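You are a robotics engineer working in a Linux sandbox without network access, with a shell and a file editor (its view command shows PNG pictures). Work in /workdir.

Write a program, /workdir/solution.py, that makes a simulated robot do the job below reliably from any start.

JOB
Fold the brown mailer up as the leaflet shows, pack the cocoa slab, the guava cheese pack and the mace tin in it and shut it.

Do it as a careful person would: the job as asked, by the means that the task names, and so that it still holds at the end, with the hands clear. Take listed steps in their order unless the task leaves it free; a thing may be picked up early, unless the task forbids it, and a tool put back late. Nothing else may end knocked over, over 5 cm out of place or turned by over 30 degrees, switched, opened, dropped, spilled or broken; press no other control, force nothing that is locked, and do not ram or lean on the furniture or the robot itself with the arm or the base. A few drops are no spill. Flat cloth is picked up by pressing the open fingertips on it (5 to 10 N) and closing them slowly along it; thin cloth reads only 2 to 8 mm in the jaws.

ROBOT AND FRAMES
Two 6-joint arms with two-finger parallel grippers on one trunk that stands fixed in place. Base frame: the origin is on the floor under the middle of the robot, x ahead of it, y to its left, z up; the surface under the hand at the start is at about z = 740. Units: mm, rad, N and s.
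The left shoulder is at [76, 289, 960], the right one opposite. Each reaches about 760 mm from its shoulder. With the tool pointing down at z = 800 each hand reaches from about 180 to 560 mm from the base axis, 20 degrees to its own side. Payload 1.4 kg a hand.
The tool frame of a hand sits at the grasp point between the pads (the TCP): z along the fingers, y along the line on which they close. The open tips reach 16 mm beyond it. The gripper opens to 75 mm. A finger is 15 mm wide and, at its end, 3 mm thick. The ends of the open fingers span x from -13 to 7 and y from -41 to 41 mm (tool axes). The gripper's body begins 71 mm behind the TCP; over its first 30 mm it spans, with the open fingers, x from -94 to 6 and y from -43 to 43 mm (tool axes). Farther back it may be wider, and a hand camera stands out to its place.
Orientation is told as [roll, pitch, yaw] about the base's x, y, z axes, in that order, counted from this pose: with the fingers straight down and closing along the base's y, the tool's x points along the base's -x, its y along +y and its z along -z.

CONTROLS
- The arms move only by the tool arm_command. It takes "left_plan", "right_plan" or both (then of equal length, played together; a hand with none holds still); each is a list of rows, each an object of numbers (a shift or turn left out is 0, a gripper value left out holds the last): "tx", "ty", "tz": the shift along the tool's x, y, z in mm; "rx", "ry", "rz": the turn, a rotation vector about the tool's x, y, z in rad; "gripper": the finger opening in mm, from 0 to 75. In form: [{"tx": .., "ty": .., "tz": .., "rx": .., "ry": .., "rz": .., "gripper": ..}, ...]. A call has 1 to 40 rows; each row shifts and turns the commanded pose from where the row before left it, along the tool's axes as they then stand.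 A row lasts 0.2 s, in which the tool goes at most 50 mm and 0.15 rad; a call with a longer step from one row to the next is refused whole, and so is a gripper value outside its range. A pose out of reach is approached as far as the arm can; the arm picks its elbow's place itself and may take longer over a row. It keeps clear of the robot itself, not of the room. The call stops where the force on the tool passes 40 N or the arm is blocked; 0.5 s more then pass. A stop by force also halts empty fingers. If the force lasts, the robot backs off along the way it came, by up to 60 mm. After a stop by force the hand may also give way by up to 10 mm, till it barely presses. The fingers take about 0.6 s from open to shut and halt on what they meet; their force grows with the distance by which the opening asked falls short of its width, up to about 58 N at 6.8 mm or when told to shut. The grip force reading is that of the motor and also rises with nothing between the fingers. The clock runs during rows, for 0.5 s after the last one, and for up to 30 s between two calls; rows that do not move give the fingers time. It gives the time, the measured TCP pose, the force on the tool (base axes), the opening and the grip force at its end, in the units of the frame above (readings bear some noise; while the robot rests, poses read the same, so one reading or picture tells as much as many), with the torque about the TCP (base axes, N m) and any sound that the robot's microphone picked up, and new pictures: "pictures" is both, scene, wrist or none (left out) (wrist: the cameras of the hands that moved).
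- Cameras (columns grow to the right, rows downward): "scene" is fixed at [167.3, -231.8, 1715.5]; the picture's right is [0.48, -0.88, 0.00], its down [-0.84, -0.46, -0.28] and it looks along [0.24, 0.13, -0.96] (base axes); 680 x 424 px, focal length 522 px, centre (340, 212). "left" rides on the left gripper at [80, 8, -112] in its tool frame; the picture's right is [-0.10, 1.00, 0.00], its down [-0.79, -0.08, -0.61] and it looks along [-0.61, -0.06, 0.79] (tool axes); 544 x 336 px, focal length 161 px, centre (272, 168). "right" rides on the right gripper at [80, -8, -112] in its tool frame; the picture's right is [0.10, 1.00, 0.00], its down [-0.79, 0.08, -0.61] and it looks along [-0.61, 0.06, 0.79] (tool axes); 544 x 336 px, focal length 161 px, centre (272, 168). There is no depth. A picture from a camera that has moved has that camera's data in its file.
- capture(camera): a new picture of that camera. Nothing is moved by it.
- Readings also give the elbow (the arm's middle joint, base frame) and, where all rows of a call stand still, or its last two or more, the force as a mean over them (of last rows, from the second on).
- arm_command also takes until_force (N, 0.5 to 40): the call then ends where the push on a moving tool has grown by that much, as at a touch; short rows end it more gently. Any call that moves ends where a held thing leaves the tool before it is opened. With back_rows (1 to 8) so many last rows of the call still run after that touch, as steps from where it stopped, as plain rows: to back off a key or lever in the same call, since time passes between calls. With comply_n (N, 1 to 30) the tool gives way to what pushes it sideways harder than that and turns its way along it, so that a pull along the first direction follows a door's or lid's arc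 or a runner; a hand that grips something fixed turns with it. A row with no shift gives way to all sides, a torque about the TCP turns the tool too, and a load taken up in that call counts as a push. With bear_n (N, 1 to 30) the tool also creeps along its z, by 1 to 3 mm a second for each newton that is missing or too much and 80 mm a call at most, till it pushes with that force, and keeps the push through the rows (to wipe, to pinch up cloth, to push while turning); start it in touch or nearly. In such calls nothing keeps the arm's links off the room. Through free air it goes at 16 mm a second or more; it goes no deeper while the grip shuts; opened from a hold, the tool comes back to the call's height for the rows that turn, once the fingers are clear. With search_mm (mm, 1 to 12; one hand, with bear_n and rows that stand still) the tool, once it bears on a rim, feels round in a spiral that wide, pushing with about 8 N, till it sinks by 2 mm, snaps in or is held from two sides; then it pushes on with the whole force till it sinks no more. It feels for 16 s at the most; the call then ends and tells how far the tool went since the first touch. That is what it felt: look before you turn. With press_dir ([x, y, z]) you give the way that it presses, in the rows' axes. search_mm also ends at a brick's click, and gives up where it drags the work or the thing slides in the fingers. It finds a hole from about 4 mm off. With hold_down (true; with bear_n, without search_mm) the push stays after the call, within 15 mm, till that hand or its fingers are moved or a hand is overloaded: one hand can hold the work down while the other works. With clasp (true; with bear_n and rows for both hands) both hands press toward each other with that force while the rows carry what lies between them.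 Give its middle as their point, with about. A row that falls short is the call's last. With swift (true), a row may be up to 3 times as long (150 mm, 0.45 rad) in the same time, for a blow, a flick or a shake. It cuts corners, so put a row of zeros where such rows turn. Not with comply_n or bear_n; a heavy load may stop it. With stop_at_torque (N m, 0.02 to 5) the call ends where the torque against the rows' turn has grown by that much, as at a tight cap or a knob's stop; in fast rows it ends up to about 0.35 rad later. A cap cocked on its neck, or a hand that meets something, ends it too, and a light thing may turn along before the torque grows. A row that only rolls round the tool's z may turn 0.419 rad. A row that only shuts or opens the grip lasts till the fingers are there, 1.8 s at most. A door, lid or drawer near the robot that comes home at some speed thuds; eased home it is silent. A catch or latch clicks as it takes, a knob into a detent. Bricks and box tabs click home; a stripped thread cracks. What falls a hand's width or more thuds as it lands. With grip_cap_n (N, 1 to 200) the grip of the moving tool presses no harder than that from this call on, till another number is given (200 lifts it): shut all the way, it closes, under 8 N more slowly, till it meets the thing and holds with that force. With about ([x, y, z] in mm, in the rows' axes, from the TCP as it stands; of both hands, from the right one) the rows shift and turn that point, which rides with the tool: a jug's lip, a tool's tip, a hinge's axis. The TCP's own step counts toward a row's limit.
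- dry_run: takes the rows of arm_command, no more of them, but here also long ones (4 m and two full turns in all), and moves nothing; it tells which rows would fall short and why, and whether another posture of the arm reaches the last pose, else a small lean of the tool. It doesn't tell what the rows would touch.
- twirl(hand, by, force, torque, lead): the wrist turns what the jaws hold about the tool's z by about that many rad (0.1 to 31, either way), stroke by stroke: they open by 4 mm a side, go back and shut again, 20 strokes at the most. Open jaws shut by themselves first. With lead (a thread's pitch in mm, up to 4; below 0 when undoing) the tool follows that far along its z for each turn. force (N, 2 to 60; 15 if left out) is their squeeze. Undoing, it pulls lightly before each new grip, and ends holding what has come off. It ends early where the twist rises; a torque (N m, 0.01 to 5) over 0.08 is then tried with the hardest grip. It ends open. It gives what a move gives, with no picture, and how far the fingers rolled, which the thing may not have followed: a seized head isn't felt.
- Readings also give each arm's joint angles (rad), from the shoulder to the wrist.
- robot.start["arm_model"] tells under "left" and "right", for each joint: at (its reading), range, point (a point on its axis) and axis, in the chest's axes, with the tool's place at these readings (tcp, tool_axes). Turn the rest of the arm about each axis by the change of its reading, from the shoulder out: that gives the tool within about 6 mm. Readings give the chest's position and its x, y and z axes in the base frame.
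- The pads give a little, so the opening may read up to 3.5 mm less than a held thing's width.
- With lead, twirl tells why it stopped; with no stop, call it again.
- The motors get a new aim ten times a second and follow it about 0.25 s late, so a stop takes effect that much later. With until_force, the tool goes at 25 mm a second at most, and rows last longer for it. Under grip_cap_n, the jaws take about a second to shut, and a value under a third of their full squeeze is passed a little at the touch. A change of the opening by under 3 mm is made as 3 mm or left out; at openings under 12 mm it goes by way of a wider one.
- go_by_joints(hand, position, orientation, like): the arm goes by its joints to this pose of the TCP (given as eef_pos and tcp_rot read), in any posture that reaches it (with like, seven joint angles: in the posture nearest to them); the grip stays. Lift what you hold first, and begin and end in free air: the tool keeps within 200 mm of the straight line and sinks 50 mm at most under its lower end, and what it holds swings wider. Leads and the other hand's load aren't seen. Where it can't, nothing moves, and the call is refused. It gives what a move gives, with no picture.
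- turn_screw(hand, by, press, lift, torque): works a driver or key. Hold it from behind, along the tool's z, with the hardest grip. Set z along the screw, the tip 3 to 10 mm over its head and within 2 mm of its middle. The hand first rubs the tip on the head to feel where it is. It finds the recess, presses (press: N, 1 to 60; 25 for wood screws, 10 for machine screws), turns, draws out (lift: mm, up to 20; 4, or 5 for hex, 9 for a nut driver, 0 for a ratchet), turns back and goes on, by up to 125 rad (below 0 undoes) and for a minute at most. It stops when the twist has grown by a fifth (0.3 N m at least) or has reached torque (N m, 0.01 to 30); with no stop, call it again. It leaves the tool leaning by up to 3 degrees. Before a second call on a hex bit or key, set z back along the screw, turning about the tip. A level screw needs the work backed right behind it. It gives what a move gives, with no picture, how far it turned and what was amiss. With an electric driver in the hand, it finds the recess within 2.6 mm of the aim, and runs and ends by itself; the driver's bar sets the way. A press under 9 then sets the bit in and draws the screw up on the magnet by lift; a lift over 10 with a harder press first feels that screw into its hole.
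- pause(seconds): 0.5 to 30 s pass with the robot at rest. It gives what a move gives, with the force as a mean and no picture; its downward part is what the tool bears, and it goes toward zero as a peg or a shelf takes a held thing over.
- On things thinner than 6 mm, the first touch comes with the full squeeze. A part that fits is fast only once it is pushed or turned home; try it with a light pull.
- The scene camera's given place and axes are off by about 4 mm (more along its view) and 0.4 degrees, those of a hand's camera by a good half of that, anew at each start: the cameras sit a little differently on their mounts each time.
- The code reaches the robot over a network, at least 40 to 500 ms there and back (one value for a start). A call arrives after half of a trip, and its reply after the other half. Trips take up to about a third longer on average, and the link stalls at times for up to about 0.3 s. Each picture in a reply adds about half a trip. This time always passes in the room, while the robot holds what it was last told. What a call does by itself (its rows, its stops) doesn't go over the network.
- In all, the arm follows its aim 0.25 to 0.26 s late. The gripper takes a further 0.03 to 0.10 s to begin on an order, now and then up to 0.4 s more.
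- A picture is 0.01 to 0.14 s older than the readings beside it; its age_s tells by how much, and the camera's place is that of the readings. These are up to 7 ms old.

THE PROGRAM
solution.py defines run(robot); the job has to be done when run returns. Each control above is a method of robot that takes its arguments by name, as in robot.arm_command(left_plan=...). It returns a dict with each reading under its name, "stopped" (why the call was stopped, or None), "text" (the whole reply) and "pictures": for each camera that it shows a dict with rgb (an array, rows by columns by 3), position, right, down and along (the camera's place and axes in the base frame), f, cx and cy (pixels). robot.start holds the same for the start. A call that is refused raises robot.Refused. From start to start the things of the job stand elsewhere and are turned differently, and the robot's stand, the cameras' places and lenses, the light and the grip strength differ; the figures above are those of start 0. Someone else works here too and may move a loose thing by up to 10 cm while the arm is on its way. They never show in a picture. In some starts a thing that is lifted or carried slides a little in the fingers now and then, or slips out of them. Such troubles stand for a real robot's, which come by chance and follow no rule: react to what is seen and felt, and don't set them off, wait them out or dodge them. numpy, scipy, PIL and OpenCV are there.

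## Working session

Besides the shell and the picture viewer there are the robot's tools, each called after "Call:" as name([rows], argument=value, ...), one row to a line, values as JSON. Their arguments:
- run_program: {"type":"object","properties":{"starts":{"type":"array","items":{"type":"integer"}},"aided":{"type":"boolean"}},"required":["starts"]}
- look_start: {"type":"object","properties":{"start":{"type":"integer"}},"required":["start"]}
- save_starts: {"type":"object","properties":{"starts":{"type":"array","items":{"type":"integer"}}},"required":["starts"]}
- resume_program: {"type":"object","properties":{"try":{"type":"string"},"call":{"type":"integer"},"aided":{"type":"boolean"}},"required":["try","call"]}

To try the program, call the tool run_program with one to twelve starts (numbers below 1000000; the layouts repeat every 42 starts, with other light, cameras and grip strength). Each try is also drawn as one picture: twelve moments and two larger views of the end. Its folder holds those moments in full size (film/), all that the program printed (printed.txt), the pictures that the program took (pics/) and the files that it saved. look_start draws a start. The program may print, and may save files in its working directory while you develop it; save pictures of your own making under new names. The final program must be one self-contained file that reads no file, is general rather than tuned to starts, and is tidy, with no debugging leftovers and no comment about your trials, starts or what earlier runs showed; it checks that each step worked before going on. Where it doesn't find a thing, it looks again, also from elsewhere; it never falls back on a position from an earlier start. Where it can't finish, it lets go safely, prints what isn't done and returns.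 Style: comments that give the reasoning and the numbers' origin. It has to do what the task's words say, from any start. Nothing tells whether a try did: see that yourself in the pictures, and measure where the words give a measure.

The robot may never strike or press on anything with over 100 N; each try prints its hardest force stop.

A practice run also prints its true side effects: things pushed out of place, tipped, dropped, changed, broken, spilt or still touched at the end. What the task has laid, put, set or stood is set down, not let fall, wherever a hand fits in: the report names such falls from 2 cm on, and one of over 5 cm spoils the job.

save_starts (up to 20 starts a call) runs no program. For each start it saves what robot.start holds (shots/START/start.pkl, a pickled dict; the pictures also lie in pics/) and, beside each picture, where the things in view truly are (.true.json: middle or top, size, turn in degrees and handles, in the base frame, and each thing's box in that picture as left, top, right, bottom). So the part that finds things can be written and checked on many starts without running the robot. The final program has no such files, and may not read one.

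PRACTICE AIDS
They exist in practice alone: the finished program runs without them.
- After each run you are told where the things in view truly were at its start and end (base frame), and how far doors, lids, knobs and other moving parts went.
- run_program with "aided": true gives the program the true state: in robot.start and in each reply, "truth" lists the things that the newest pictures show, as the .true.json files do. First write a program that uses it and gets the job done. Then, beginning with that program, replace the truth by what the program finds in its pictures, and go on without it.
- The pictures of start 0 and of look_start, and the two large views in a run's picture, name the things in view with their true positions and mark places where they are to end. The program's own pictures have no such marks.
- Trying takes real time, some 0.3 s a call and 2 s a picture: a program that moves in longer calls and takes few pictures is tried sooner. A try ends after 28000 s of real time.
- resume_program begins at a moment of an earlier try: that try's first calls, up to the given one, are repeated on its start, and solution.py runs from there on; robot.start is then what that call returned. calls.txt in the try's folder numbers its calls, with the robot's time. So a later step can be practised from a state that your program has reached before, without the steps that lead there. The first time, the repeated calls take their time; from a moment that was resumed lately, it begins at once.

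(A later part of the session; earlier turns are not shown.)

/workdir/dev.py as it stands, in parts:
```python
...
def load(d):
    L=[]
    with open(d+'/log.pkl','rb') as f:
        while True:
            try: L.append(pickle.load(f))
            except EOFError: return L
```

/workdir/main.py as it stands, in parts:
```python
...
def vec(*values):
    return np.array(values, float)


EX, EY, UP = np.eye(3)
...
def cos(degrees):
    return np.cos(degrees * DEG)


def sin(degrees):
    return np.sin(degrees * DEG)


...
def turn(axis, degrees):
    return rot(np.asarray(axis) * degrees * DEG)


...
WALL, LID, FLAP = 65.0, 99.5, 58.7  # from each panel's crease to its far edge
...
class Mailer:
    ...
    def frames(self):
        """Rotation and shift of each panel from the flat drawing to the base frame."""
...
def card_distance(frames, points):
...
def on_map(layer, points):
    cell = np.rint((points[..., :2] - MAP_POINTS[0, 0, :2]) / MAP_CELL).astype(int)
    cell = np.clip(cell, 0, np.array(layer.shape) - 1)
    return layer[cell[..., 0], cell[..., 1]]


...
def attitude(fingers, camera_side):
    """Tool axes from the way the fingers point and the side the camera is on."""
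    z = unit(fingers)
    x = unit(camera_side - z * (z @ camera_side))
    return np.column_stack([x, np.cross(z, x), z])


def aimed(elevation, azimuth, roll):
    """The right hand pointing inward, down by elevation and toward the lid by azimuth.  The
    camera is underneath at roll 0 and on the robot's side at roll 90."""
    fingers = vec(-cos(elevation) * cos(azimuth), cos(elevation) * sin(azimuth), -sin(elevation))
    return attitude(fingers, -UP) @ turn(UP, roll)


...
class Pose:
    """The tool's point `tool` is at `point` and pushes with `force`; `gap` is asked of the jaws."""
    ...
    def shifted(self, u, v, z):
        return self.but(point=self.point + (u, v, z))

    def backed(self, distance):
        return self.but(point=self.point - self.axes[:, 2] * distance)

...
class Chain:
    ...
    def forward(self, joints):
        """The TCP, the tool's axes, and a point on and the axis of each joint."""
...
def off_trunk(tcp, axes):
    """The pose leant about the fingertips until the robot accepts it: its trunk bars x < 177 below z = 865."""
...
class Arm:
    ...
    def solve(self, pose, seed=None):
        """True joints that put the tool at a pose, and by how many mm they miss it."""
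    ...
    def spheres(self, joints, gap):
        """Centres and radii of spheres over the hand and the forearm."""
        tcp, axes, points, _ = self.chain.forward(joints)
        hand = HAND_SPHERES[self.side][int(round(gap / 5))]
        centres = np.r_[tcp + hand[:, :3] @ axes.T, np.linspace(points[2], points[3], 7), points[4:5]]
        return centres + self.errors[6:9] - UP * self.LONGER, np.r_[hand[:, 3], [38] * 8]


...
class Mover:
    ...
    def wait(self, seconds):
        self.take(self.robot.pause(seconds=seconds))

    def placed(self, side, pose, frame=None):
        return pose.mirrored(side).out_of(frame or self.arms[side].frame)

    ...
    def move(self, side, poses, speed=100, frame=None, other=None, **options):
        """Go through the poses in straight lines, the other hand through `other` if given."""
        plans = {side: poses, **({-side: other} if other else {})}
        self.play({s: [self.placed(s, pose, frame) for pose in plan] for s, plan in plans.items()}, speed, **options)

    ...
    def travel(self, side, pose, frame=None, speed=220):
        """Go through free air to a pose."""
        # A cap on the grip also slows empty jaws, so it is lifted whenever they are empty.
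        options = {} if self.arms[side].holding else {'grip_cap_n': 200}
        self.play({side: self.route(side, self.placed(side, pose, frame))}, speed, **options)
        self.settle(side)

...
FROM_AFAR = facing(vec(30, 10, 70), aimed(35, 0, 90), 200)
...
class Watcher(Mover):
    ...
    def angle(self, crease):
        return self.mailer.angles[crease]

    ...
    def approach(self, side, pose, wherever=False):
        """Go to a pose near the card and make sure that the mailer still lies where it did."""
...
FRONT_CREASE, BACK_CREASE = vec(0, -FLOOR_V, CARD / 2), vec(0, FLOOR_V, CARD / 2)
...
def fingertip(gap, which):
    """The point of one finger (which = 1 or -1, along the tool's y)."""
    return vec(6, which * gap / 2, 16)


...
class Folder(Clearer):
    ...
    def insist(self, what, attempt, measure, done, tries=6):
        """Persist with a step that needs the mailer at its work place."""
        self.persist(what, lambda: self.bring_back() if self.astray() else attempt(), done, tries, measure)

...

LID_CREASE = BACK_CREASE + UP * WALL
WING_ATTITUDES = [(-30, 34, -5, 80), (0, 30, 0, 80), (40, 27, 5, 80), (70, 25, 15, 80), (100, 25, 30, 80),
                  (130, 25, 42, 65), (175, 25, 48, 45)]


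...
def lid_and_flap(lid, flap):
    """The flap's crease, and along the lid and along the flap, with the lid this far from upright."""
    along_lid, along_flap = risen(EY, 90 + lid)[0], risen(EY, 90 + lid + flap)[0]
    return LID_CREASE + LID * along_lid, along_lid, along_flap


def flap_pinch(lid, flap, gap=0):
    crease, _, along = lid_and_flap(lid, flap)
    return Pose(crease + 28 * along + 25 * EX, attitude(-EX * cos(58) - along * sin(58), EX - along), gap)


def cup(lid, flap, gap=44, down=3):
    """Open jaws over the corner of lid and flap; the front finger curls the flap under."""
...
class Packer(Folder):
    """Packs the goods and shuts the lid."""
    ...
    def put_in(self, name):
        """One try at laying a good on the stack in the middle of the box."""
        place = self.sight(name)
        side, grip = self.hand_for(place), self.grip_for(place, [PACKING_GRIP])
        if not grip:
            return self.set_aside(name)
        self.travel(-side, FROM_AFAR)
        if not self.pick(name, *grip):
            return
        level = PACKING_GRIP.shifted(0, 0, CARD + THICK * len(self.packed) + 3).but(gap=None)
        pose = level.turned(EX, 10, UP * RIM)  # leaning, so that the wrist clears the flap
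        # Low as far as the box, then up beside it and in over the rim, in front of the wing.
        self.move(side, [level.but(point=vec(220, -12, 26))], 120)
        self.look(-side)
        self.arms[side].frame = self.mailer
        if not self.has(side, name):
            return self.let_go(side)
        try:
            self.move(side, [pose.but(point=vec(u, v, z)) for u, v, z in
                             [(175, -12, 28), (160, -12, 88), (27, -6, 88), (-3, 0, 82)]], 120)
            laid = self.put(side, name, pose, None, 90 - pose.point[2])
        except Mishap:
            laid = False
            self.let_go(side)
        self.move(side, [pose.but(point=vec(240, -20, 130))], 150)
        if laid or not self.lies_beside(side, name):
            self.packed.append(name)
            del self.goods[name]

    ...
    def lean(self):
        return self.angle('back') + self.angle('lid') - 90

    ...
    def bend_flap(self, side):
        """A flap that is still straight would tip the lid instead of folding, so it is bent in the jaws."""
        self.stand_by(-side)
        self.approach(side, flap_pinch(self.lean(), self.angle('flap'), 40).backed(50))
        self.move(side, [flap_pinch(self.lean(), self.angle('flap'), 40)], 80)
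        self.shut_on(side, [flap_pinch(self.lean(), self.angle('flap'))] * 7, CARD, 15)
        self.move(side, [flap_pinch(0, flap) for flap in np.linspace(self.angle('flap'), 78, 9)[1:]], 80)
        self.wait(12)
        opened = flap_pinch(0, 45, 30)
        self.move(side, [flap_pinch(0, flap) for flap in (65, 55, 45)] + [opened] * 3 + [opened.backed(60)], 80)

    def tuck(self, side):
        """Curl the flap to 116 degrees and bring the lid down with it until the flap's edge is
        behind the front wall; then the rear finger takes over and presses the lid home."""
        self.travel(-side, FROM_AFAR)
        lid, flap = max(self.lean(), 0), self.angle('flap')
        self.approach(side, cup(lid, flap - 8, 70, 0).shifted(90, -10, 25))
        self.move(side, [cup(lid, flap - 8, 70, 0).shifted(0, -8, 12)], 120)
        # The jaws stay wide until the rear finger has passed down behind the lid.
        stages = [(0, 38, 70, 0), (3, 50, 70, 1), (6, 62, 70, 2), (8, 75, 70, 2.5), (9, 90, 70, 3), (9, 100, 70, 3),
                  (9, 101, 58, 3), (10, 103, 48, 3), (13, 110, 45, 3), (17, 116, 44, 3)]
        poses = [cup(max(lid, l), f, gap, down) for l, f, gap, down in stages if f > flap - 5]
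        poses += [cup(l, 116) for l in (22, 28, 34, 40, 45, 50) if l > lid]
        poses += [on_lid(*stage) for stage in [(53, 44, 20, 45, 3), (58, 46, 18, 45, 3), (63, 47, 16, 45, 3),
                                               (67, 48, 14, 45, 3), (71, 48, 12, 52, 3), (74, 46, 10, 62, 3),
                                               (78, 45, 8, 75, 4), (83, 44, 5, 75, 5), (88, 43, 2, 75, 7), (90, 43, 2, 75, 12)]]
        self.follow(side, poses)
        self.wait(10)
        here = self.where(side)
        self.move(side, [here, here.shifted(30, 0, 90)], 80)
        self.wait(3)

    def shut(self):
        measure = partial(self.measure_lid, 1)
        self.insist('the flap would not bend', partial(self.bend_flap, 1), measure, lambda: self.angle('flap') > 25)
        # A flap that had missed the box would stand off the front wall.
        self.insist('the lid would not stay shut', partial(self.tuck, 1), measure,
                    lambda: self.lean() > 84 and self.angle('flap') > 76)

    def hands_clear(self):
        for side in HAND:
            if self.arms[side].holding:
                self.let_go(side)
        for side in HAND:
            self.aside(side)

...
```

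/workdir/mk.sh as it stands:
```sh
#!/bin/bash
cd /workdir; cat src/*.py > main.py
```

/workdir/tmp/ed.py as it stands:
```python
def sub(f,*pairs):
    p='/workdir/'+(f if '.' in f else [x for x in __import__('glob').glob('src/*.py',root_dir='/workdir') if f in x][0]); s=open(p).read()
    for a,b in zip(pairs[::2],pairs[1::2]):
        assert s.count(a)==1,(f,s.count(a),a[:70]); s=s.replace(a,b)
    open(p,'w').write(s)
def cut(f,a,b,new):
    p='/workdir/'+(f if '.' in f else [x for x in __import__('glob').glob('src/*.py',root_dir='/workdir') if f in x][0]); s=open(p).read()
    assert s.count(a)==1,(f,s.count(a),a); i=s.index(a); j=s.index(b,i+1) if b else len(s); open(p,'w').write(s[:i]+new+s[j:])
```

```bash
cd /workdir && sed -n 1,250p src/80_fold.py
```

```text
# ---------------------------------------------------------------- folding the box

FRONT_CREASE, BACK_CREASE = vec(0, -FLOOR_V, CARD / 2), vec(0, FLOOR_V, CARD / 2)
SIDE_CREASE = vec(FLOOR_U, 0, CARD / 2)

# Closed fingers that pin the card down, each clear of the panel being raised meanwhile.
PIN_FOR_FRONT = Pose(vec(25, 28, CARD), attitude(vec(-.7, 0, -1), -EY), 0)
PIN_FOR_BACK = Pose(vec(25, -15, CARD), attitude(vec(-.3, 0, -1), EX), 0, vec(6, 0, 16))
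PIN_OUTSIDE = Pose(vec(137, 0, CARD), attitude(vec(-.7, 0, -1), -EY), 0)
# The jaws across the upright front wall; the higher grip also clears a finished side wall.
LOW_PINCH = Pose(vec(45, -FLOOR_V, 42), aimed(40, 0, 0), 0)
HIGH_PINCH = Pose(vec(42, -FLOOR_V, 50), aimed(46, 0, 0), 0)


def risen(out, angle):
    """Along a panel that has risen by this angle from the direction out, and the way it goes on."""
    return out * cos(angle) + UP * sin(angle), UP * cos(angle) - out * sin(angle)


def fingertip(gap, which):
    """The point of one finger (which = 1 or -1, along the tool's y)."""
    return vec(6, which * gap / 2, 16)


def straddle(tilt, lean=0):
    """Jaws that close along v, pointing toward the lid by tilt and inward by lean.  Finger 1 is in front."""
    return attitude(vec(0, sin(tilt), -cos(tilt)), EX) @ turn(EY, -lean)


def rocker(tilt, width, gap=None):
    """The rear fingertip on the floor just behind the front crease, with the jaws this wide."""
    return Pose(vec(35, 3 - FLOOR_V, CARD), straddle(tilt), gap, vec(0, -width / 2, 16))


def wall_shapes(wall, ears):
    """What the front or back wall may look like.  Once it has been pushed far enough to stand,
    its ears have met the flat side walls and are bent back."""
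    return [{**shape, **dict.fromkeys((wall + ' ear+', wall + ' ear-'), np.interp(shape[wall], [66, 86], [0, ears]))}
            for shape in anywhere(wall, 0, 118)]


def behind_front(angle, force=0, beyond=0):
    """The front finger of the open jaws against the outside of the front wall."""
    along, onward = risen(-EY, angle)
    reach = np.interp(angle, [4, 22, 45, 90, 150], [62, 57, 52, 52, 54]) + beyond
    return Pose(FRONT_CREASE + EX * 24 + along * reach, straddle(np.interp(angle, [0, 45], [16, 22]), 22),
                75, fingertip(75, 1), onward * force)


def behind_back(angle, force=0, low=False):
    """Closed fingers, from the side, behind the back wall and what hangs on it.  They bear on
    the flap, where little force is needed, or low on the lid; past upright, on the wall itself."""
    along, onward = risen(EY, angle)
    if low:
        u, reach = np.interp(angle, [45, 90, 120], [52, 50, 45]), np.interp(angle, [50, 95, 120], [84, 80, 57])
        behind = np.interp(angle, [30, 90, 150], [4, 1.5, 3])
    else:
        u, reach = np.interp(angle, [15, 45, 90], [35, 40, 45]), np.interp(angle, [40, 92, 120], [172, 165, 57])
        behind = np.interp(angle, [15, 45, 90, 150], [22, 11, 1.5, 3])
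    elevation = np.interp(angle, [15, 30, 80, 115], [25, 18, 17, 45])
    return Pose(BACK_CREASE + EX * u + along * reach - onward * behind, aimed(elevation, 0, 90),
                0, fingertip(0, 1), onward * force)


def scheduled(table, angle):
    """The attitude at this angle, from rows of (angle, elevation, azimuth, roll)."""
    angles, *columns = np.array(table).T
    return aimed(*(np.interp(angle, angles, column) for column in columns))


# Attitudes that keep the hand off the card and the wrist within its range while an ear swings in.
EAR_ATTITUDES = {
    'back': [(-20, 40, 0, 80), (40, 45, 10, 80), (70, 40, 20, 80), (100, 35, 30, 80), (125, 32, 45, 80), (150, 30, 50, 80)],
    'front': [(-20, 50, 30, 110), (10, 50, 40, 90), (40, 45, 40, 80), (70, 40, 50, 60), (100, 35, 50, 40),
              (125, 35, 40, 30), (150, 40, 20, 20)]}


def behind_ear(wall, angle, force=0):
    """Closed fingers low on an ear's outside; pushed higher up, it would jam on the floor."""
    end = 1 if wall == 'back' else -1
    along, onward = vec(cos(angle), -end * sin(angle), 0), vec(-sin(angle), -end * cos(angle), 0)
    return Pose(vec(EAR_U, 53 * end, 13) + 39 * along - 6 * onward, scheduled(EAR_ATTITUDES[wall], angle),
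                0, force=onward * force)


def side_creases(side):
    return [sided(name, side) for name in ('outer', 'top', 'inner')]


def side_shapes(side, bends):
    return [dict(zip(side_creases(side), (outer, *bend))) for outer in range(0, 92, 3) for bend in bends]


def fork(point, tilt, lean, width, which, force):
    """Jaws that close across a side wall, pointing inward by tilt and toward the lid by lean.
    Finger 1 is the upper or inner one."""
    return Pose(point + EY * 5, aimed(90 - tilt, 0, 90) @ turn(EY, -lean), width, fingertip(width, which), force)


def under_side(angle, force=0):
    """The upper finger under the side's three panels, which rise as one."""
    along, onward = risen(EX, angle)
    return fork(SIDE_CREASE + along * np.interp(angle, [2, 20, 50], [104, 106, 100]), np.interp(angle, [30, 94], [55, 45]),
                np.interp(angle, [5, 50], [0, 42]), np.interp(angle, [32, 80], [0, 45]), 1, onward * force)


def over_top(angle, force=0):
    """The same finger, going round the top of the upright outer wall."""
    along, onward = risen(EX, angle)
    return fork(SIDE_CREASE + UP * WALL + along * 35.5, 45, 42, 45, 1, onward * force)


def against_side(angle, force=0):
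    """The lower finger against an outer wall whose inner wall is already bent over."""
    along, onward = risen(EX, angle)
    return fork(SIDE_CREASE + along * 53 - onward * 2, 45, 42, 45, -1, onward * force)


def astride(z, width, gap=None, tilt=0, force=(0, 0, 0)):
    """The outer fingertip against the upright outer wall at height z, the other finger inside."""
    return fork(vec(FLOOR_U + 2.2, 0, z), tilt, 42, width, -1, vec(*force)).but(gap=width if gap is None else gap)


# The creases of a side's top and inner wall, from straight to rolled in.
SIDE_BENDS = [(2, 2), (20, 8), (45, 15), (52, 35), (52, 55), (52, 70), (58, 90), (70, 109)]
WALL_GRIP = astride(30, 9, 0)
ON_RIDGE = Pose(vec(78, -10, RIM + 2), aimed(88, 0, 0), 0)


class Folder(Clearer):
    """Folds the walls.  A crease that is held at some angle for 15 to 25 s springs back to
    about 0.6 of it, so walls and ears are pushed to about 150 degrees to rest upright."""

    def __init__(self, robot):
        super().__init__(robot)
        self.locked = set()  # sides whose tab has clicked home

    def pin(self, side, pose, force, blind=False):
        (self.travel if blind else self.approach)(side, pose.shifted(0, 0, 70))
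        self.arms[side].holding = pose
        self.move(side, touch(pose, force), 60)

    def unpin(self, side):
        arm = self.arms[side]
        self.move(side, [arm.holding, arm.holding.shifted(0, 0, 80)], 120)
        arm.holding = None

    def shut_on(self, side, poses, width, force):
        """Shut the jaws during these poses, and make sure that they hold card of this width."""
        self.move(side, poses, grip_cap_n=force)
        if abs(self.arms[side].gap - width) > 1.8:
            raise Mishap('the jaws missed the card')

    def hold(self, side, grip, down=0):
        """Hold the box by its front wall or by a locked side wall, and bring it back to its
        work place if it has strayed.  The jaws also set the front wall upright."""
        arm = self.arms[side]
        if arm.holding and arm.gap < 1:
            self.let_go(side)
        if not arm.holding and grip is WALL_GRIP:
            self.approach(side, grip.but(gap=40).shifted(0, 0, 60), wherever=True)
            self.move(side, [grip.but(gap=40)], 80)
            self.shut_on(side, [grip] * 7, 9, 20)
        elif not arm.holding:
            def across():
                return grip.turned(EX, 90 - self.angle('front'), FRONT_CREASE)

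            self.approach(side, across().but(gap=46).backed(50).shifted(0, 0, 25), wherever=True)
            self.move(side, [across().but(gap=46)], 80)
            self.shut_on(side, [across()] * 7, CARD, 20)
            self.expect({'front': 90}, 3)
        arm.holding = grip
        if self.astray(14, 4):
            spin = self.work.axes @ self.mailer.axes.T
            arm.frame = Mailer(self.work.origin + spin @ (arm.frame.origin - self.mailer.origin), spin @ arm.frame.axes)
            self.move(side, [grip] * 2, 40)
            self.believe(-side, self.mailer.at(*self.work.origin[:2], self.work.yaw))
        self.move(side, [grip.pressing(down)] * 2)

    def release(self, side):
        arm = self.arms[side]
        if arm.holding:
            opened = arm.holding.but(gap=40)
            way = ([opened.shifted(0, 0, 60), opened.shifted(90, 0, 70)] if arm.holding is WALL_GRIP
                   else [opened.backed(60).shifted(0, 0, 20)])
            self.move(side, [arm.holding] + [opened] * 3 + way, 120)
            arm.holding = None

    def grip_of(self, side):
        """How this hand can hold the box as far as it is folded."""
        return HIGH_PINCH if len(self.locked) == 2 else WALL_GRIP if side in self.locked else LOW_PINCH

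    def bring_back(self):
        """Return a mailer that has strayed to its work place."""
        if self.angle('front') < 60:
            return self.drag()
        side = next(iter(self.locked)) if len(self.locked) == 1 else self.hand_for(self.mailer)
        self.release(-side)
        self.stand_by(-side)
        self.hold(side, self.grip_of(side))
        self.release(side)
        self.look(side, FROM_CORNER)

    def insist(self, what, attempt, measure, done, tries=6):
        """Persist with a step that needs the mailer at its work place."""
        self.persist(what, lambda: self.bring_back() if self.astray() else attempt(), done, tries, measure)

    def stand_by(self, side):
        self.travel(side, Pose(vec(240, -10, 140), aimed(70, 0, 45), 0))

    # Front and back wall

    def prise_front(self, side):
        """No finger fits under the flat card.  So one fingertip presses the floor, the other
        finger grips the front wall's cut edge, and the hand rocks back and lifts it."""
        arm = self.arms[side]
        self.stand_by(-side)
        self.approach(side, rocker(2.5, 75, 75).shifted(0, 0, 25))
        self.look(side, rocker(2.5, 75).shifted(0, 0, 14))
        self.move(side, touch(rocker(2.5, 75), 15), 60)
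        self.move(side, [rocker(2.5, 73, 0).pressing(15)] * 4, grip_cap_n=12)
        tilt = 2.5
        for further in -10, -24:
            if arm.gap > 54:  # much less than the wall's height: the edge has slipped
                tilt = further
                self.move(side, [rocker(tilt, arm.gap).pressing(15)])
        if arm.gap > 54:
            self.wait(2)
        width = arm.gap
        self.move(side, [rocker(tilt * .5, width).pressing(15), rocker(tilt * .45, width, 75).pressing(3),
                         rocker(tilt * .45, width), rocker(tilt * .4, width).shifted(0, 0, 10),
                         rocker(tilt * .2, 75).shifted(0, 0, 40)])

    def measure_front(self, side):
        self.look(side, facing(vec(50, -60, 10), aimed(45, 0, 90), 130), wall_shapes('front', -22))

    def push_front(self, side):
        self.stand_by(side)
        self.pin(-side, PIN_FOR_FRONT, 26)
        start = max(3, self.angle('front') - 15)
        self.approach(side, behind_front(start, beyond=15).shifted(0, 0, 40))
        self.move(side, [behind_front(start, beyond=15), behind_front(start + 1)], 50)
        self.sweep(side, behind_front, (start + 1, 0), (max(45, start + 10), 3), (100, 4.5), (135, 6), (152, 14))
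        self.wait(25)
        self.sweep(side, behind_front, (152, 3), (80, 0))
        self.move(side, [behind_front(75).shifted(0, -5, 50)])
        self.unpin(-side)
        self.stand_by(-side)

    def raise_front(self):
```

```bash
cd /workdir && sed -n 1,75p src/40_arm.py
```

```text
# ---------------------------------------------------------------- the arms

TIP = vec(0, 0, 16)  # the fingertips, from the TCP


def attitude(fingers, camera_side):
    """Tool axes from the way the fingers point and the side the camera is on."""
    z = unit(fingers)
    x = unit(camera_side - z * (z @ camera_side))
    return np.column_stack([x, np.cross(z, x), z])


def aimed(elevation, azimuth, roll):
    """The right hand pointing inward, down by elevation and toward the lid by azimuth.  The
    camera is underneath at roll 0 and on the robot's side at roll 90."""
    fingers = vec(-cos(elevation) * cos(azimuth), cos(elevation) * sin(azimuth), -sin(elevation))
    return attitude(fingers, -UP) @ turn(UP, roll)


@dataclass(frozen=True)
class Pose:
    """The tool's point `tool` is at `point` and pushes with `force`; `gap` is asked of the jaws."""
    point: np.ndarray
    axes: np.ndarray
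    gap: float = None
    tool: np.ndarray = field(default_factory=TIP.copy)
    force: np.ndarray = field(default_factory=lambda: np.zeros(3))

    @property
    def tcp(self):
        return self.point - self.axes @ self.tool

    def but(self, **changes):
        return replace(self, **changes)

    def shifted(self, u, v, z):
        return self.but(point=self.point + (u, v, z))

    def backed(self, distance):
        return self.but(point=self.point - self.axes[:, 2] * distance)

    def pressing(self, down):
        return self.but(force=-UP * down)

    def turned(self, axis, degrees, about):
        spin = turn(axis, degrees)
        return self.but(point=about + spin @ (self.point - about), axes=spin @ self.axes)

    def mirrored(self, side):
        across, jaws = vec(side, 1, 1), vec(1, side, 1)
        return Pose(self.point * across, across[:, None] * self.axes * jaws, self.gap,
                    self.tool * jaws, self.force * across)

    def out_of(self, frame):
        return self.but(point=frame.origin + frame.axes @ self.point, axes=frame.axes @ self.axes,
                        force=frame.axes @ self.force)

    def into(self, frame):
        return self.but(point=(self.point - frame.origin) @ frame.axes, axes=frame.axes.T @ self.axes,
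                        force=self.force @ frame.axes)


# A frame laid out like that of a mailer square to the robot, for moves about the table.
BENCH = Mailer(vec(0, 0, TABLE), turn(UP, -90))


class Chain:
    """Kinematics of one arm, from the model that the robot supplies."""
    JOINTS = [0, 1, 3, 4, 5, 6]  # the model's third joint is a dummy

    def __init__(self, model, chest):
        self.home, self.limits, self.points, self.axes = (
            np.array(model[key])[self.JOINTS] for key in ('at', 'range', 'point', 'axis'))
        # The arm is straight at an elbow angle of 0.24 rad, and sticks there; 0.45 costs 3 mm of reach.
        self.limits = self.limits + np.c_[[.02, .02, .42, .02, .02, .02], [-.02] * 6]
```

```bash
cd /workdir/tmp && cat ed.py && cat devsol.py && cat > e6.py <<'E'
from ed import *
sub('90',"""    crease, _, along = lid_and_flap(lid, flap)
    return Pose(crease + 28 * along + 25 * EX, attitude(-EX * cos(58) - along * sin(58), EX - along), gap)
""","""    \"\"\"The jaws across the flap.  The lower the lid, the more they come from the side, clear of the trunk.\"\"\"
    crease, _, along = lid_and_flap(lid, flap)
    slant = np.interp(lid, [10, 50], [58, 15])
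    return Pose(crease + 28 * along + np.interp(lid, [10, 50], [25, 40]) * EX,
                attitude(-EX * cos(slant) - along * sin(slant), EX - along), gap)
""")
sub('90',"""        self.move(side, [flap_pinch(0, flap) for flap in np.linspace(self.angle('flap'), 78, 9)[1:]], 80)
""","""        self.move(side, [flap_pinch(*angles) for angles in np.linspace((self.lean(), self.angle('flap')), (0, 78), 9)[1:]], 80)
""")
sub('90',"""        self.travel(-side, FROM_AFAR)
        lid, flap = max(self.lean(), 0), self.angle('flap')
""","""        self.approach(-side, BACKSTOP.shifted(100, 12, 30))
        self.move(-side, [BACKSTOP.shifted(0, 12, 0), BACKSTOP, BACKSTOP], 80)
        lid, flap = max(self.lean(), 0), self.angle('flap')
""")
sub('90',"""        self.move(side, [here, here.shifted(30, 0, 90)], 80)
        self.wait(3)
""","""        self.move(side, [here, here.shifted(30, 0, 90)], 80, other=[BACKSTOP.shifted(0, 12, 0), BACKSTOP.shifted(100, 12, 30)])
        self.wait(3)
""")
sub('90',"""LID_CREASE = BACK_CREASE + UP * WALL
""","""LID_CREASE = BACK_CREASE + UP * WALL
# Closed fingers flat against the back wall: the light box would slide away as the flap is curled.
BACKSTOP = Pose(BACK_CREASE + vec(25, 1, 25), aimed(30, 0, 90), 0, fingertip(0, 1))
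""")
cut('90',"    def shut(self):","    def hands_clear",'''    def shut(self):
        def attempt():
            ready = self.angle('flap') > 25 and self.lean() < 36
            return self.tuck(1) if ready else self.bend_flap(1)

        # A flap that had missed the box would stand off the front wall.
        self.insist('the lid would not stay shut', attempt, partial(self.measure_lid, 1),
                    lambda: self.lean() > 84 and self.angle('flap') > 76, 10)

''')
E
python3 e6.py; cd ..; ./mk.sh; cat > tmp/c30.py <<'E'
import sys,pickle,glob; sys.path.insert(0,'/workdir')
import numpy as np, dev, main as M
st=pickle.load(open('/workdir/shots/34/start.pkl','rb'))
for f in sorted(glob.glob('runs/09[05]*/dev.txt')):
    ns=[l.split()[0][1:] for l in open(f) if 'STEP shutting' in l]
    if not ns: continue
    c=pickle.load(open(f[:-7]+f'ck{ns[0]}.pkl','rb')); p=M.Packer(type('R',(),{'start':st})); p.__dict__.update(c['d'])
    out=[]
    for side,pose in (-1,M.BACKSTOP),(-1,M.BACKSTOP.shifted(0,12,0)),(-1,M.BACKSTOP.shifted(100,12,30)),(1,M.flap_pinch(53,53)),(1,M.flap_pinch(53,53,40).backed(50)),(1,M.flap_pinch(30,65)):
        a=p.arms[side]; j,miss=a.solve(p.placed(side,pose)); ce,r=a.spheres(j,0); tcp,ax=a.chain.forward(j)[:2]
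        out.append((round(miss),round(float(np.linalg.norm(M.off_trunk(tcp,ax)[0]-tcp))),round(float((M.on_map(p.board,ce)-r).min())),round((M.card_distance(p.mailer.frames(),ce)-r).min()),round((ce[:,2]-r).min()-740)))
    print(f[5:-8],p.mailer.origin.round(),out)
E
python3 tmp/c30.py
```

```text
def sub(f,*pairs):
    p='/workdir/'+(f if '.' in f else [x for x in __import__('glob').glob('src/*.py',root_dir='/workdir') if f in x][0]); s=open(p).read()
    for a,b in zip(pairs[::2],pairs[1::2]):
        assert s.count(a)==1,(f,s.count(a),a[:70]); s=s.replace(a,b)
    open(p,'w').write(s)
def cut(f,a,b,new):
    p='/workdir/'+(f if '.' in f else [x for x in __import__('glob').glob('src/*.py',root_dir='/workdir') if f in x][0]); s=open(p).read()
    assert s.count(a)==1,(f,s.count(a),a); i=s.index(a); j=s.index(b,i+1) if b else len(s); open(p,'w').write(s[:i]+new+s[j:])
import sys; sys.path.insert(0,'/workdir')
from dev import *
def run(robot): drive(robot)
090_start172 [394.  11. 740.] [(0, 0, 102, -1, 24), (0, 0, 90, 10, 24), (0, 0, 97, 42, 54), (60, 0, 274, 44, 76), (69, 0, 285, 41, 75), (49, 0, 306, 36, 121)]
090_start173 [396.   2. 740.] [(0, 0, 134, -1, 24), (0, 0, 122, 10, 24), (0, 0, 133, 41, 54), (62, 0, 269, 41, 77), (76, 0, 290, 38, 75), (51, 0, 300, 36, 123)]
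090_start176 [385.   3. 740.] [(0, 0, 66, -2, 24), (0, 0, 54, 10, 24), (0, 0, 41, 41, 54), (64, 0, 272, 41, 78), (80, 0, 300, 37, 75), (51, 0, 296, 37, 123)]
090_start185 [393.  -1. 740.] [(0, 0, 91, -2, 24), (0, 0, 79, 10, 24), (0, 0, 73, 41, 54), (69, 0, 317, 40, 80), (86, 0, 342, 36, 73), (56, 0, 331, 35, 125)]
090_start190 [390.   6. 740.] [(0, 0, 167, -2, 24), (0, 0, 155, 10, 24), (0, 0, 175, 41, 54), (64, 0, 314, 41, 78), (78, 0, 322, 37, 75), (52, 0, 354, 35, 123)]
090_start192 [383.  -0. 740.] [(0, 0, 189, -2, 24), (0, 0, 177, 10, 24), (0, 0, 198, 41, 54), (69, 0, 328, 41, 80), (83, 0, 342, 37, 74), (58, 0, 376, 37, 126)]
090_start202 [390.   6. 740.] [(0, 0, 142, -2, 24), (0, 0, 131, 10, 24), (0, 0, 149, 41, 54), (73, 0, 226, 39, 82), (89, 0, 243, 35, 74), (58, 0, 274, 36, 126)]
090_start203 [402.  -2. 740.] [(0, 0, 206, -1, 24), (0, 0, 194, 10, 24), (0, 0, 200, 42, 54), (64, 0, 346, 42, 78), (78, 0, 361, 38, 77), (51, 0, 388, 36, 123)]
090_start206 [388.   4. 740.] [(0, 0, 168, -1, 24), (0, 0, 156, 10, 24), (0, 0, 178, 41, 54), (66, 0, 310, 41, 79), (80, 0, 328, 37, 74), (56, 0, 351, 36, 125)]
090_start208 [390.   7. 740.] [(0, 0, 206, -2, 24), (0, 0, 194, 10, 24), (0, 0, 231, 41, 54), (66, 0, 239, 40, 78), (81, 0, 238, 36, 73), (55, 0, 280, 35, 124)]
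090_start209 [401.  -4. 740.] [(0, 0, 77, -2, 24), (0, 0, 66, 10, 24), (0, 0, 92, 41, 54), (67, 0, 266, 41, 79), (81, 0, 289, 37, 75), (55, 0, 285, 36, 125)]
095_start1008 [393.   6. 740.] [(0, 0, 120, -2, 24), (0, 0, 110, 10, 24), (0, 0, 177, 41, 54), (58, 0, 290, 46, 75), (66, 0, 328, 41, 73), (48, 0, 294, 35, 121)]
095_start1013 [389.   1. 740.] [(0, 0, 150, -1, 24), (0, 0, 139, 10, 24), (0, 0, 150, 41, 54), (62, 0, 299, 40, 77), (77, 0, 325, 37, 73), (52, 0, 324, 35, 123)]
095_start1022 [385.   7. 740.] [(0, 0, 228, -1, 24), (0, 0, 216, 10, 24), (0, 0, 235, 41, 54), (63, 0, 390, 44, 77), (74, 0, 407, 39, 76), (53, 0, 438, 37, 124)]
095_start1024 [390.  11. 740.] [(0, 0, 192, -2, 24), (0, 0, 180, 10, 24), (0, 0, 201, 41, 54), (66, 0, 304, 41, 80), (82, 0, 302, 37, 77), (50, 0, 346, 36, 122)]
095_start1029 [388.   4. 740.] [(0, 0, 132, -1, 24), (0, 0, 120, 10, 24), (0, 0, 127, 41, 54), (64, 0, 294, 42, 78), (76, 0, 317, 38, 76), (55, 0, 342, 36, 125)]
095_start1043 [389.   4. 740.] [(0, 0, 233, -2, 24), (0, 0, 221, 10, 24), (0, 0, 231, 41, 54), (63, 0, 340, 41, 78), (78, 0, 359, 37, 74), (52, 0, 382, 35, 123)]
095_start1052 [391.   3. 740.] [(0, 0, 107, -2, 24), (0, 0, 95, 10, 24), (0, 0, 132, 41, 54), (72, 0, 202, 40, 82), (88, 0, 208, 36, 75), (59, 0, 250, 35, 127)]
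095_start1056 [399.  -2. 740.] [(0, 0, 135, -1, 24), (0, 0, 123, 10, 24), (0, 0, 169, 42, 54), (67, 0, 274, 42, 79), (79, 0, 290, 38, 77), (57, 0, 312, 36, 126)]
095_start202 [388.   2. 740.] [(0, 0, 144, -2, 24), (0, 0, 132, 10, 24), (0, 0, 149, 41, 54), (75, 0, 232, 39, 83), (92, 0, 249, 35, 74), (59, 0, 274, 36, 127)]
095_start203 [392.   3. 740.] [(0, 0, 222, -1, 24), (0, 0, 210, 10, 24), (0, 0, 221, 42, 54), (65, 0, 346, 41, 79), (79, 0, 365, 38, 76), (52, 0, 394, 36, 123)]
```

```bash
cd /workdir && cat > tmp/c31.py <<'E'
import sys,pickle,glob; sys.path.insert(0,'/workdir')
import numpy as np, dev, main as M
from main import *
st=pickle.load(open('/workdir/shots/34/start.pkl','rb'))
c=pickle.load(open('runs/095_start1052/ck403.pkl','rb')); p=M.Packer(type('R',(),{'start':st})); p.__dict__.update(c['d'])
def fp(lid,flap,slant,k,tw=0):
    crease, _, along = lid_and_flap(lid, flap)
    return Pose(crease + 28 * along + 30* EX, attitude(-EX * cos(slant) - along * sin(slant), k*(EX - along))@turn(EX,tw), 0)
for k,tw in (1,0),(-1,0),(1,15),(1,-15):
  for lf in (53,53),(40,60),(27,66),(13,72),(0,78),(0,45):
    out=[]
    for slant in -20,0,15,30,45,58,75:
        pose=fp(*lf,slant,k,tw); a=p.arms[1]; j,miss=a.solve(p.placed(1,pose)); tcp,ax=a.chain.forward(j)[:2]
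        out.append(f'{miss:3.0f}/{np.linalg.norm(M.off_trunk(tcp,ax)[0]-tcp):<3.0f}')
    print(k,tw,lf,*out)
E
python3 tmp/c31.py; sed -n 75,235p src/40_arm.py
```

```text
1 0 (53, 53)  33/0    48/0    71/0    96/0   105/3    97/0    79/0  
1 0 (40, 60)  18/0    21/0    50/0    73/0    80/0    72/0    56/0  
1 0 (27, 66)  18/0    14/0    34/0    49/0    51/0    45/0    29/0  
1 0 (13, 72)  22/0     8/0    17/0    23/0    21/0    13/0     0/0  
1 0 (0, 78)  27/0     3/0     3/0     2/0     0/0     0/0     0/0  
1 0 (0, 45)  49/0     0/0     0/0     0/0     0/0     0/0     0/0  
-1 0 (53, 53)   0/0     9/0    38/0    69/0    96/1   109/14   98/0  
-1 0 (40, 60)   0/0     5/0    27/0    51/0    72/0    82/0    74/0  
-1 0 (27, 66)   8/0     2/0    15/0    32/0    47/0    52/0    46/0  
-1 0 (13, 72)  18/0     0/0     3/0    12/0    19/0    21/0    14/0  
-1 0 (0, 78)  25/0     0/0     0/0     0/0     0/0     0/0     0/0  
-1 0 (0, 45)  51/0    14/0     0/0     0/0     0/0     0/0     0/0  
1 15 (53, 53)  47/0    77/0   111/0   141/0   157/4   146/0   128/0  
1 15 (40, 60)  46/0    64/0    93/0   121/0   131/0   122/0   106/0  
1 15 (27, 66)  53/0    63/0    83/0    99/0   103/0    95/0    79/0  
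1 15 (13, 72)  60/0    60/0    68/0    74/0    72/0    64/0    48/0  
1 15 (0, 78)  66/0    56/0    55/0    53/0    47/0    37/0    22/0  
1 15 (0, 45)  82/0    35/0     4/0     0/0     0/0     0/0     0/0  
1 -15 (53, 53)  91/0    84/0    29/0    49/0    54/2    47/2    29/0  
1 -15 (40, 60)  61/0    20/0     6/0    24/0    28/0    22/0     6/0  
1 -15 (27, 66)  56/0    15/0     0/0     0/0     0/0     0/0     0/0  
1 -15 (13, 72)  51/0    10/0     0/0     0/0     0/0     0/0     0/0  
1 -15 (0, 78)  48/0     8/0     0/0     0/0     0/0     0/0     0/0  
1 -15 (0, 45)  41/0     0/0     0/0     0/0     0/0     0/0     0/0  
        self.limits = self.limits + np.c_[[.02, .02, .42, .02, .02, .02], [-.02] * 6]
        self.points = self.points + chest
        self.axes = self.axes / np.linalg.norm(self.axes, axis=1)[:, None]
        self.skews = np.array([skew(a) for a in self.axes])
        self.tcp = np.array(model['tcp']) + chest
        self.tool = nearest_rotation(np.array(model['tool_axes']).T)

    def forward(self, joints):
        """The TCP, the tool's axes, and a point on and the axis of each joint."""
        change = (joints - self.home)[:, None, None]
        spins = np.eye(3) + np.sin(change) * self.skews + (1 - np.cos(change)) * self.skews @ self.skews
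        total, shift, points, axes = np.eye(3), np.zeros(3), [], []
        for spin, point, axis in zip(spins, self.points, self.axes):
            points.append(total @ point + shift)
            axes.append(total @ axis)
            total = total @ spin
            shift = points[-1] - total @ point
        return total @ self.tcp + shift, total @ self.tool, np.array(points), np.array(axes)

    def jacobian(self, joints, tool):
        tcp, tool_axes, points, axes = self.forward(joints)
        return np.cross(axes, tcp + tool_axes @ tool - points).T

    def inverse(self, pose, joints, offset):
        """The nearest joints that give a pose, within limits shifted by offset, and by how many
        mm they miss it.  Where a joint is at its stop, the attitude gives way and not the point."""
        low, high = self.limits.T + offset
        for _ in range(50):
            tcp, turned, points, axes = self.forward(joints)
            place = tcp + turned @ pose.tool
            shift, spin = pose.point - place, log_rot(pose.axes @ turned.T)
            miss = np.linalg.norm(np.r_[shift, 200 * spin])
            slopes = np.vstack([np.cross(axes, place - points).T, 40 * axes.T])
            pull = slopes.T @ np.r_[shift, 40 * spin]
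            free = np.ones(6, bool)
            for _ in range(2):
                step = np.linalg.solve((slopes * free).T @ (slopes * free) + 20 * np.eye(6), pull * free)
                free &= np.where(step > 0, joints < high, joints > low)
            if abs(step).max() < 1e-4:
                break
            joints = np.clip(joints + step * min(1, .4 / abs(step).max()), low, high)
        return joints, miss


def hand_spheres(gap, side):
    """Spheres (x, y, z, radius) in tool axes that cover fingers, body, wrist and camera."""
    spheres = []
    for up in 2, 10, 20, 32, 44, 56, 68:
        heel, half = np.interp(up, [0, 15, 35, 50, 63], [-6, -22, -42, -60, -95]), np.interp(up, [0, 35, 70], [1.5, 4, 11])
        spheres += [(x, k * (gap / 2 + half), 16 - up, half) for k in (-1, 1)
                    for x in np.linspace(heel + half, 6 - half, int((6 - heel) / 16) + 2)]
    spheres += [(x, y, z, 14) for x in (-80, -56, -32, -8) for y in (-29, 0, 29) for z in (-70, -88)]
    spheres += [(-44, 0, z, 33) for z in range(-200, -100, 25)]
    spheres += [(x, 8 * side, -118, 8 if x < 70 else 16) for x in range(0, 90, 14)]
    return np.array(spheres)


def off_trunk(tcp, axes):
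    """The pose leant about the fingertips until the robot accepts it: its trunk bars x < 177 below z = 865."""
    tip = tcp + axes @ TIP
    body = [(x, y, z) for x in (-94, -44, 6) for y in (-43, 43) for z in (-101, -71)]
    for corner in body + [(97, -15, -112), (97, 15, -112)]:
        lever = axes @ (corner - TIP)
        x, _, z = tip + lever
        if (short := np.interp(z, [875, 900], [181, 100]) - x) > 0 and z < 900:
            across = np.cross(lever, EX)
            axes = rot(across * min(short, 40) / (across @ across)) @ axes
    return tip - axes @ TIP, axes


class Arm:
    """One arm: what it was told, what it reads, and how far its readings are from the truth."""
    # Spread of its errors: 6 joint zeros (rad), shoulder place (mm), camera place (mm) and
    # turn (rad) on the hand, and the sag of two wrist joints (rad per N m).
    SPREAD = vec(.02, .015, .02, .05, .04, .04, 12, 5, 5, 2, 2, 2.5, .005, .005, .005, .003, .003)
    STIFFNESS = vec(80, 80, 80, 12, 12, 12) * 1000  # N mm/rad, from pushes against the table
    GIVE = .55   # mm/N that the fingers bend sideways without the motors knowing
    LONGER = 3   # mm by which the tips touch the table sooner than they look to

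    def __init__(self, side, start):
        self.side, self.name = side, HAND[side]
        self.chain = Chain(start['arm_model'][self.name], np.array(start['chest position']))
        self.errors = np.zeros(len(self.SPREAD))
        self.read(start)
        picture = start['pictures'][self.name]
        self.mount_axes = self.axes.T @ self.picture_axes(picture)
        self.mount_told = (picture['position'] - self.tcp) @ self.axes
        self.frame = BENCH     # where this hand believes the mailer to be
        self.holding = None    # the pose with which it holds something
        self.adopt_reading()

    def read(self, reply):
        self.tcp = np.array(reply[self.name + '_eef_pos'])
        self.axes = Rotation.from_euler('xyz', reply[self.name + '_tcp_rot']).as_matrix() * (-1, 1, -1)
        self.joints = np.array(reply[self.name + '_joint angles'])[Chain.JOINTS]
        self.gap, self.squeeze = reply[self.name + '_finger_gap'], reply[self.name + '_gripper_force']

    def adopt_reading(self):
        """Take the pose that is read as the one commanded, as the robot does after a stop."""
        self.command, self.seed = (self.tcp, self.axes), self.joints
        self.goal = self.actual(TIP)

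    def joint_errors(self, joints, errors):
        tcp, tool_axes, points, axes = self.chain.forward(joints)
        levers = (tcp + tool_axes @ vec(-44, 0, -110) - points[3:5]) / 1000  # to the hand's 10 N of weight
        sag = (.007 + errors[15:17]) * (axes[3:5] * np.cross(levers, -10 * UP)).sum(1)
        return errors[:6] + np.r_[0, 0, 0, sag, 0]

    def corrected(self, tcp, axes, joints, errors):
        read = self.chain.forward(joints)
        true = self.chain.forward(joints + self.joint_errors(joints, errors))
        spin = true[1] @ read[1].T
        return true[0] + spin @ (tcp - read[0]) + errors[6:9], spin @ axes

    def actual(self, tool):
        """Where that point of the tool is, by the corrected readings."""
        tcp, axes = self.corrected(self.tcp, self.axes, self.joints, self.errors)
        return Pose(tcp + axes @ tool - UP * self.LONGER, axes, None, tool)

    @staticmethod
    def picture_axes(picture):
        return nearest_rotation(np.array([picture['right'], picture['down'], picture['along']]).T)

    def camera(self, picture, errors, on_hand=False):
        """The true camera of a picture, in the base frame or in the tool's."""
        tcp, axes = np.zeros(3), np.eye(3)
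        if not on_hand:
            axes = self.picture_axes(picture) @ self.mount_axes.T
            tcp, axes = self.corrected(picture['position'] - axes @ self.mount_told, axes, picture['joints'], errors)
        return Camera(tcp + axes @ (vec(80, -8 * self.side, -112) + errors[9:12]),
                      axes @ self.mount_axes @ rot(errors[12:15]),
                      picture['f'], vec(picture['cx'], picture['cy']) - .5)

    def offset(self, pose, joints):
        """True joints less the commanded ones: soft joints push by being aimed beyond."""
        return (self.joint_errors(joints, self.errors)
                - pose.force @ self.chain.jacobian(joints, pose.tool) / self.STIFFNESS)

    def solve(self, pose, seed=None):
        """True joints that put the tool at a pose, and by how many mm they miss it."""
        axis = pose.axes[:, 2]
        point = pose.point + self.GIVE * (pose.force - axis * (pose.force @ axis)) + UP * self.LONGER - self.errors[6:9]
        if seed is None:
            reach = point - self.chain.points[0]
            seed = vec(self.side * np.arctan2(reach[1], reach[0]), .4, 1.5, 1, 1.57, 0)
        return self.chain.inverse(pose.but(point=point), seed, self.offset(pose, seed))

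    def command_for(self, pose, joints):
        return off_trunk(*self.chain.forward(joints - self.offset(pose, joints))[:2])

    def spheres(self, joints, gap):
        """Centres and radii of spheres over the hand and the forearm."""
        tcp, axes, points, _ = self.chain.forward(joints)
        hand = HAND_SPHERES[self.side][int(round(gap / 5))]
        centres = np.r_[tcp + hand[:, :3] @ axes.T, np.linspace(points[2], points[3], 7), points[4:5]]
        return centres + self.errors[6:9] - UP * self.LONGER, np.r_[hand[:, 3], [38] * 8]


HAND_SPHERES = {side: [hand_spheres(gap, -side) for gap in range(0, 80, 5)] for side in HAND}
```

```bash
cd /workdir/tmp && cat > e7.py <<'E'
from ed import *
cut('90','def flap_pinch','def cup',"""def flap_pinch(lid, flap, gap=0):
    crease, _, along = lid_and_flap(lid, flap)
    return Pose(crease + 28 * along + 25 * EX, attitude(-EX * cos(58) - along * sin(58), EX - along), gap)


""")
sub('90',"ready = self.angle('flap') > 25 and self.lean() < 36","ready = self.angle('flap') > 25")
E
python3 e7.py; cd ..; ./mk.sh; cat solution.py
```

```text
import sys; sys.path.insert(0,'/workdir')
from dev import *
def run(robot): drive(robot)
```

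Call:
resume_program(try="095_start1052", call=413, aided=true)

```text
start 1052: the program ran to its end; ended at 1120 s after 42 calls; force stops 0; side effects: none; picture: runs/096_start1052/film.png
truly, at the start (base frame, mm): brown mailer middle [340.0, -126.0, 741.0], turned -102.0 degrees; cocoa slab middle [306.0, 180.0, 748.0], turned -119.0 degrees; brown mailer inside top [344.0, -126.0, 743.0], turned -102.0 degrees; guava cheese pack middle [521.0, 42.0, 748.0], turned -76.0 degrees; mace tin middle [362.0, -436.0, 748.0], turned -143.0 degrees; brown mailer left front ear middle [281.0, -8.0, 741.0], turned to -0.0 degrees (shut 90.0, open 0.0); brown mailer right inner wall middle [302.0, -308.0, 741.0], turned to -0.0 degrees (shut 90.0, open 0.0); brown mailer right wall top middle [309.0, -274.0, 741.0], turned to -0.0 degrees (shut 90.0, open 0.0); brown mailer right outer wall middle [317.0, -239.0, 741.0], turned to -0.0 degrees (shut 90.0, open 0.0); brown mailer right back ear middle [400.0, -243.0, 741.0], turned to 0.0 degrees (shut 90.0, open 0.0); brown mailer left wall top middle [372.0, 23.0, 741.0], turned to -0.0 degrees (shut 90.0, open 0.0); brown mailer left outer wall middle [364.0, -12.0, 741.0], turned to -0.0 degrees (shut 90.0, open 0.0); brown mailer left inner wall middle [379.0, 57.0, 741.0], turned to -0.0 degrees (shut 90.0, open 0.0); brown mailer front wall middle [259.0, -109.0, 741.0], turned to 0.0 degrees (shut 90.0, open 0.0); brown mailer right lid wing middle [483.0, -254.0, 741.0], turned to 0.0 degrees (shut 90.0, open 0.0); brown mailer right front ear middle [239.0, -209.0, 741.0], turned to -0.0 degrees (shut 90.0, open 0.0)
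truly, at the end (base frame, mm): brown mailer left wall top middle [388.0, 79.0, 807.0], turned to 89.7 degrees (shut 90.0, open 0.0); brown mailer right wall top middle [390.0, -81.0, 807.0], turned to 90.1 degrees (shut 90.0, open 0.0); brown mailer left outer wall middle [388.0, 82.0, 774.0], turned to 89.6 degrees (shut 90.0, open 0.0); brown mailer left inner wall middle [388.0, 75.0, 775.0], turned to 89.6 degrees (shut 90.0, open 0.0); brown mailer right outer wall middle [390.0, -85.0, 774.0], turned to 89.6 degrees (shut 90.0, open 0.0); brown mailer right inner wall middle [390.0, -78.0, 775.0], turned to 89.3 degrees (shut 90.0, open 0.0); brown mailer right lid wing middle [392.0, -70.0, 781.0], turned to 97.1 degrees (shut 90.0, open 0.0); brown mailer lid middle [389.0, -1.0, 804.0], turned to 91.5 degrees (shut 90.0, open 0.0); brown mailer front wall middle [337.0, -2.0, 774.0], turned to 89.2 degrees (shut 90.0, open 0.0); leaflet middle [733.0, -137.0, 873.0], turned -95.0 degrees
truly, parts that move: brown mailer left front ear turns from 90 (shut) to 0 (open) degrees: -0 at the start, -61.8 to 137.7 on the way, 89.4 at the end; brown mailer right inner wall turns from 90 (shut) to 0 (open) degrees: -0 at the start, -0 to 110 on the way, 89.3 at the end; brown mailer right wall top turns from 90 (shut) to 0 (open) degrees: -0 at the start, -0 to 99 on the way, 90.1 at the end; brown mailer right outer wall turns from 90 (shut) to 0 (open) degrees: -0 at the start, -0 to 90.4 on the way, 89.6 at the end; brown mailer right back ear turns from 90 (shut) to 0 (open) degrees: 0 at the start, -35.5 to 166.1 on the way, 89.5 at the end; brown mailer left wall top turns from 90 (shut) to 0 (open) degrees: -0 at the start, -0 to 99 on the way, 89.7 at the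 end; brown mailer left outer wall turns from 90 (shut) to 0 (open) degrees: -0 at the start, -0 to 90.4 on the way, 89.6 at the end; brown mailer left inner wall turns from 90 (shut) to 0 (open) degrees: -0 at the start, -0 to 110.3 on the way, 89.6 at the end
13@413[1] DONE n=455 1118s real 103s
```

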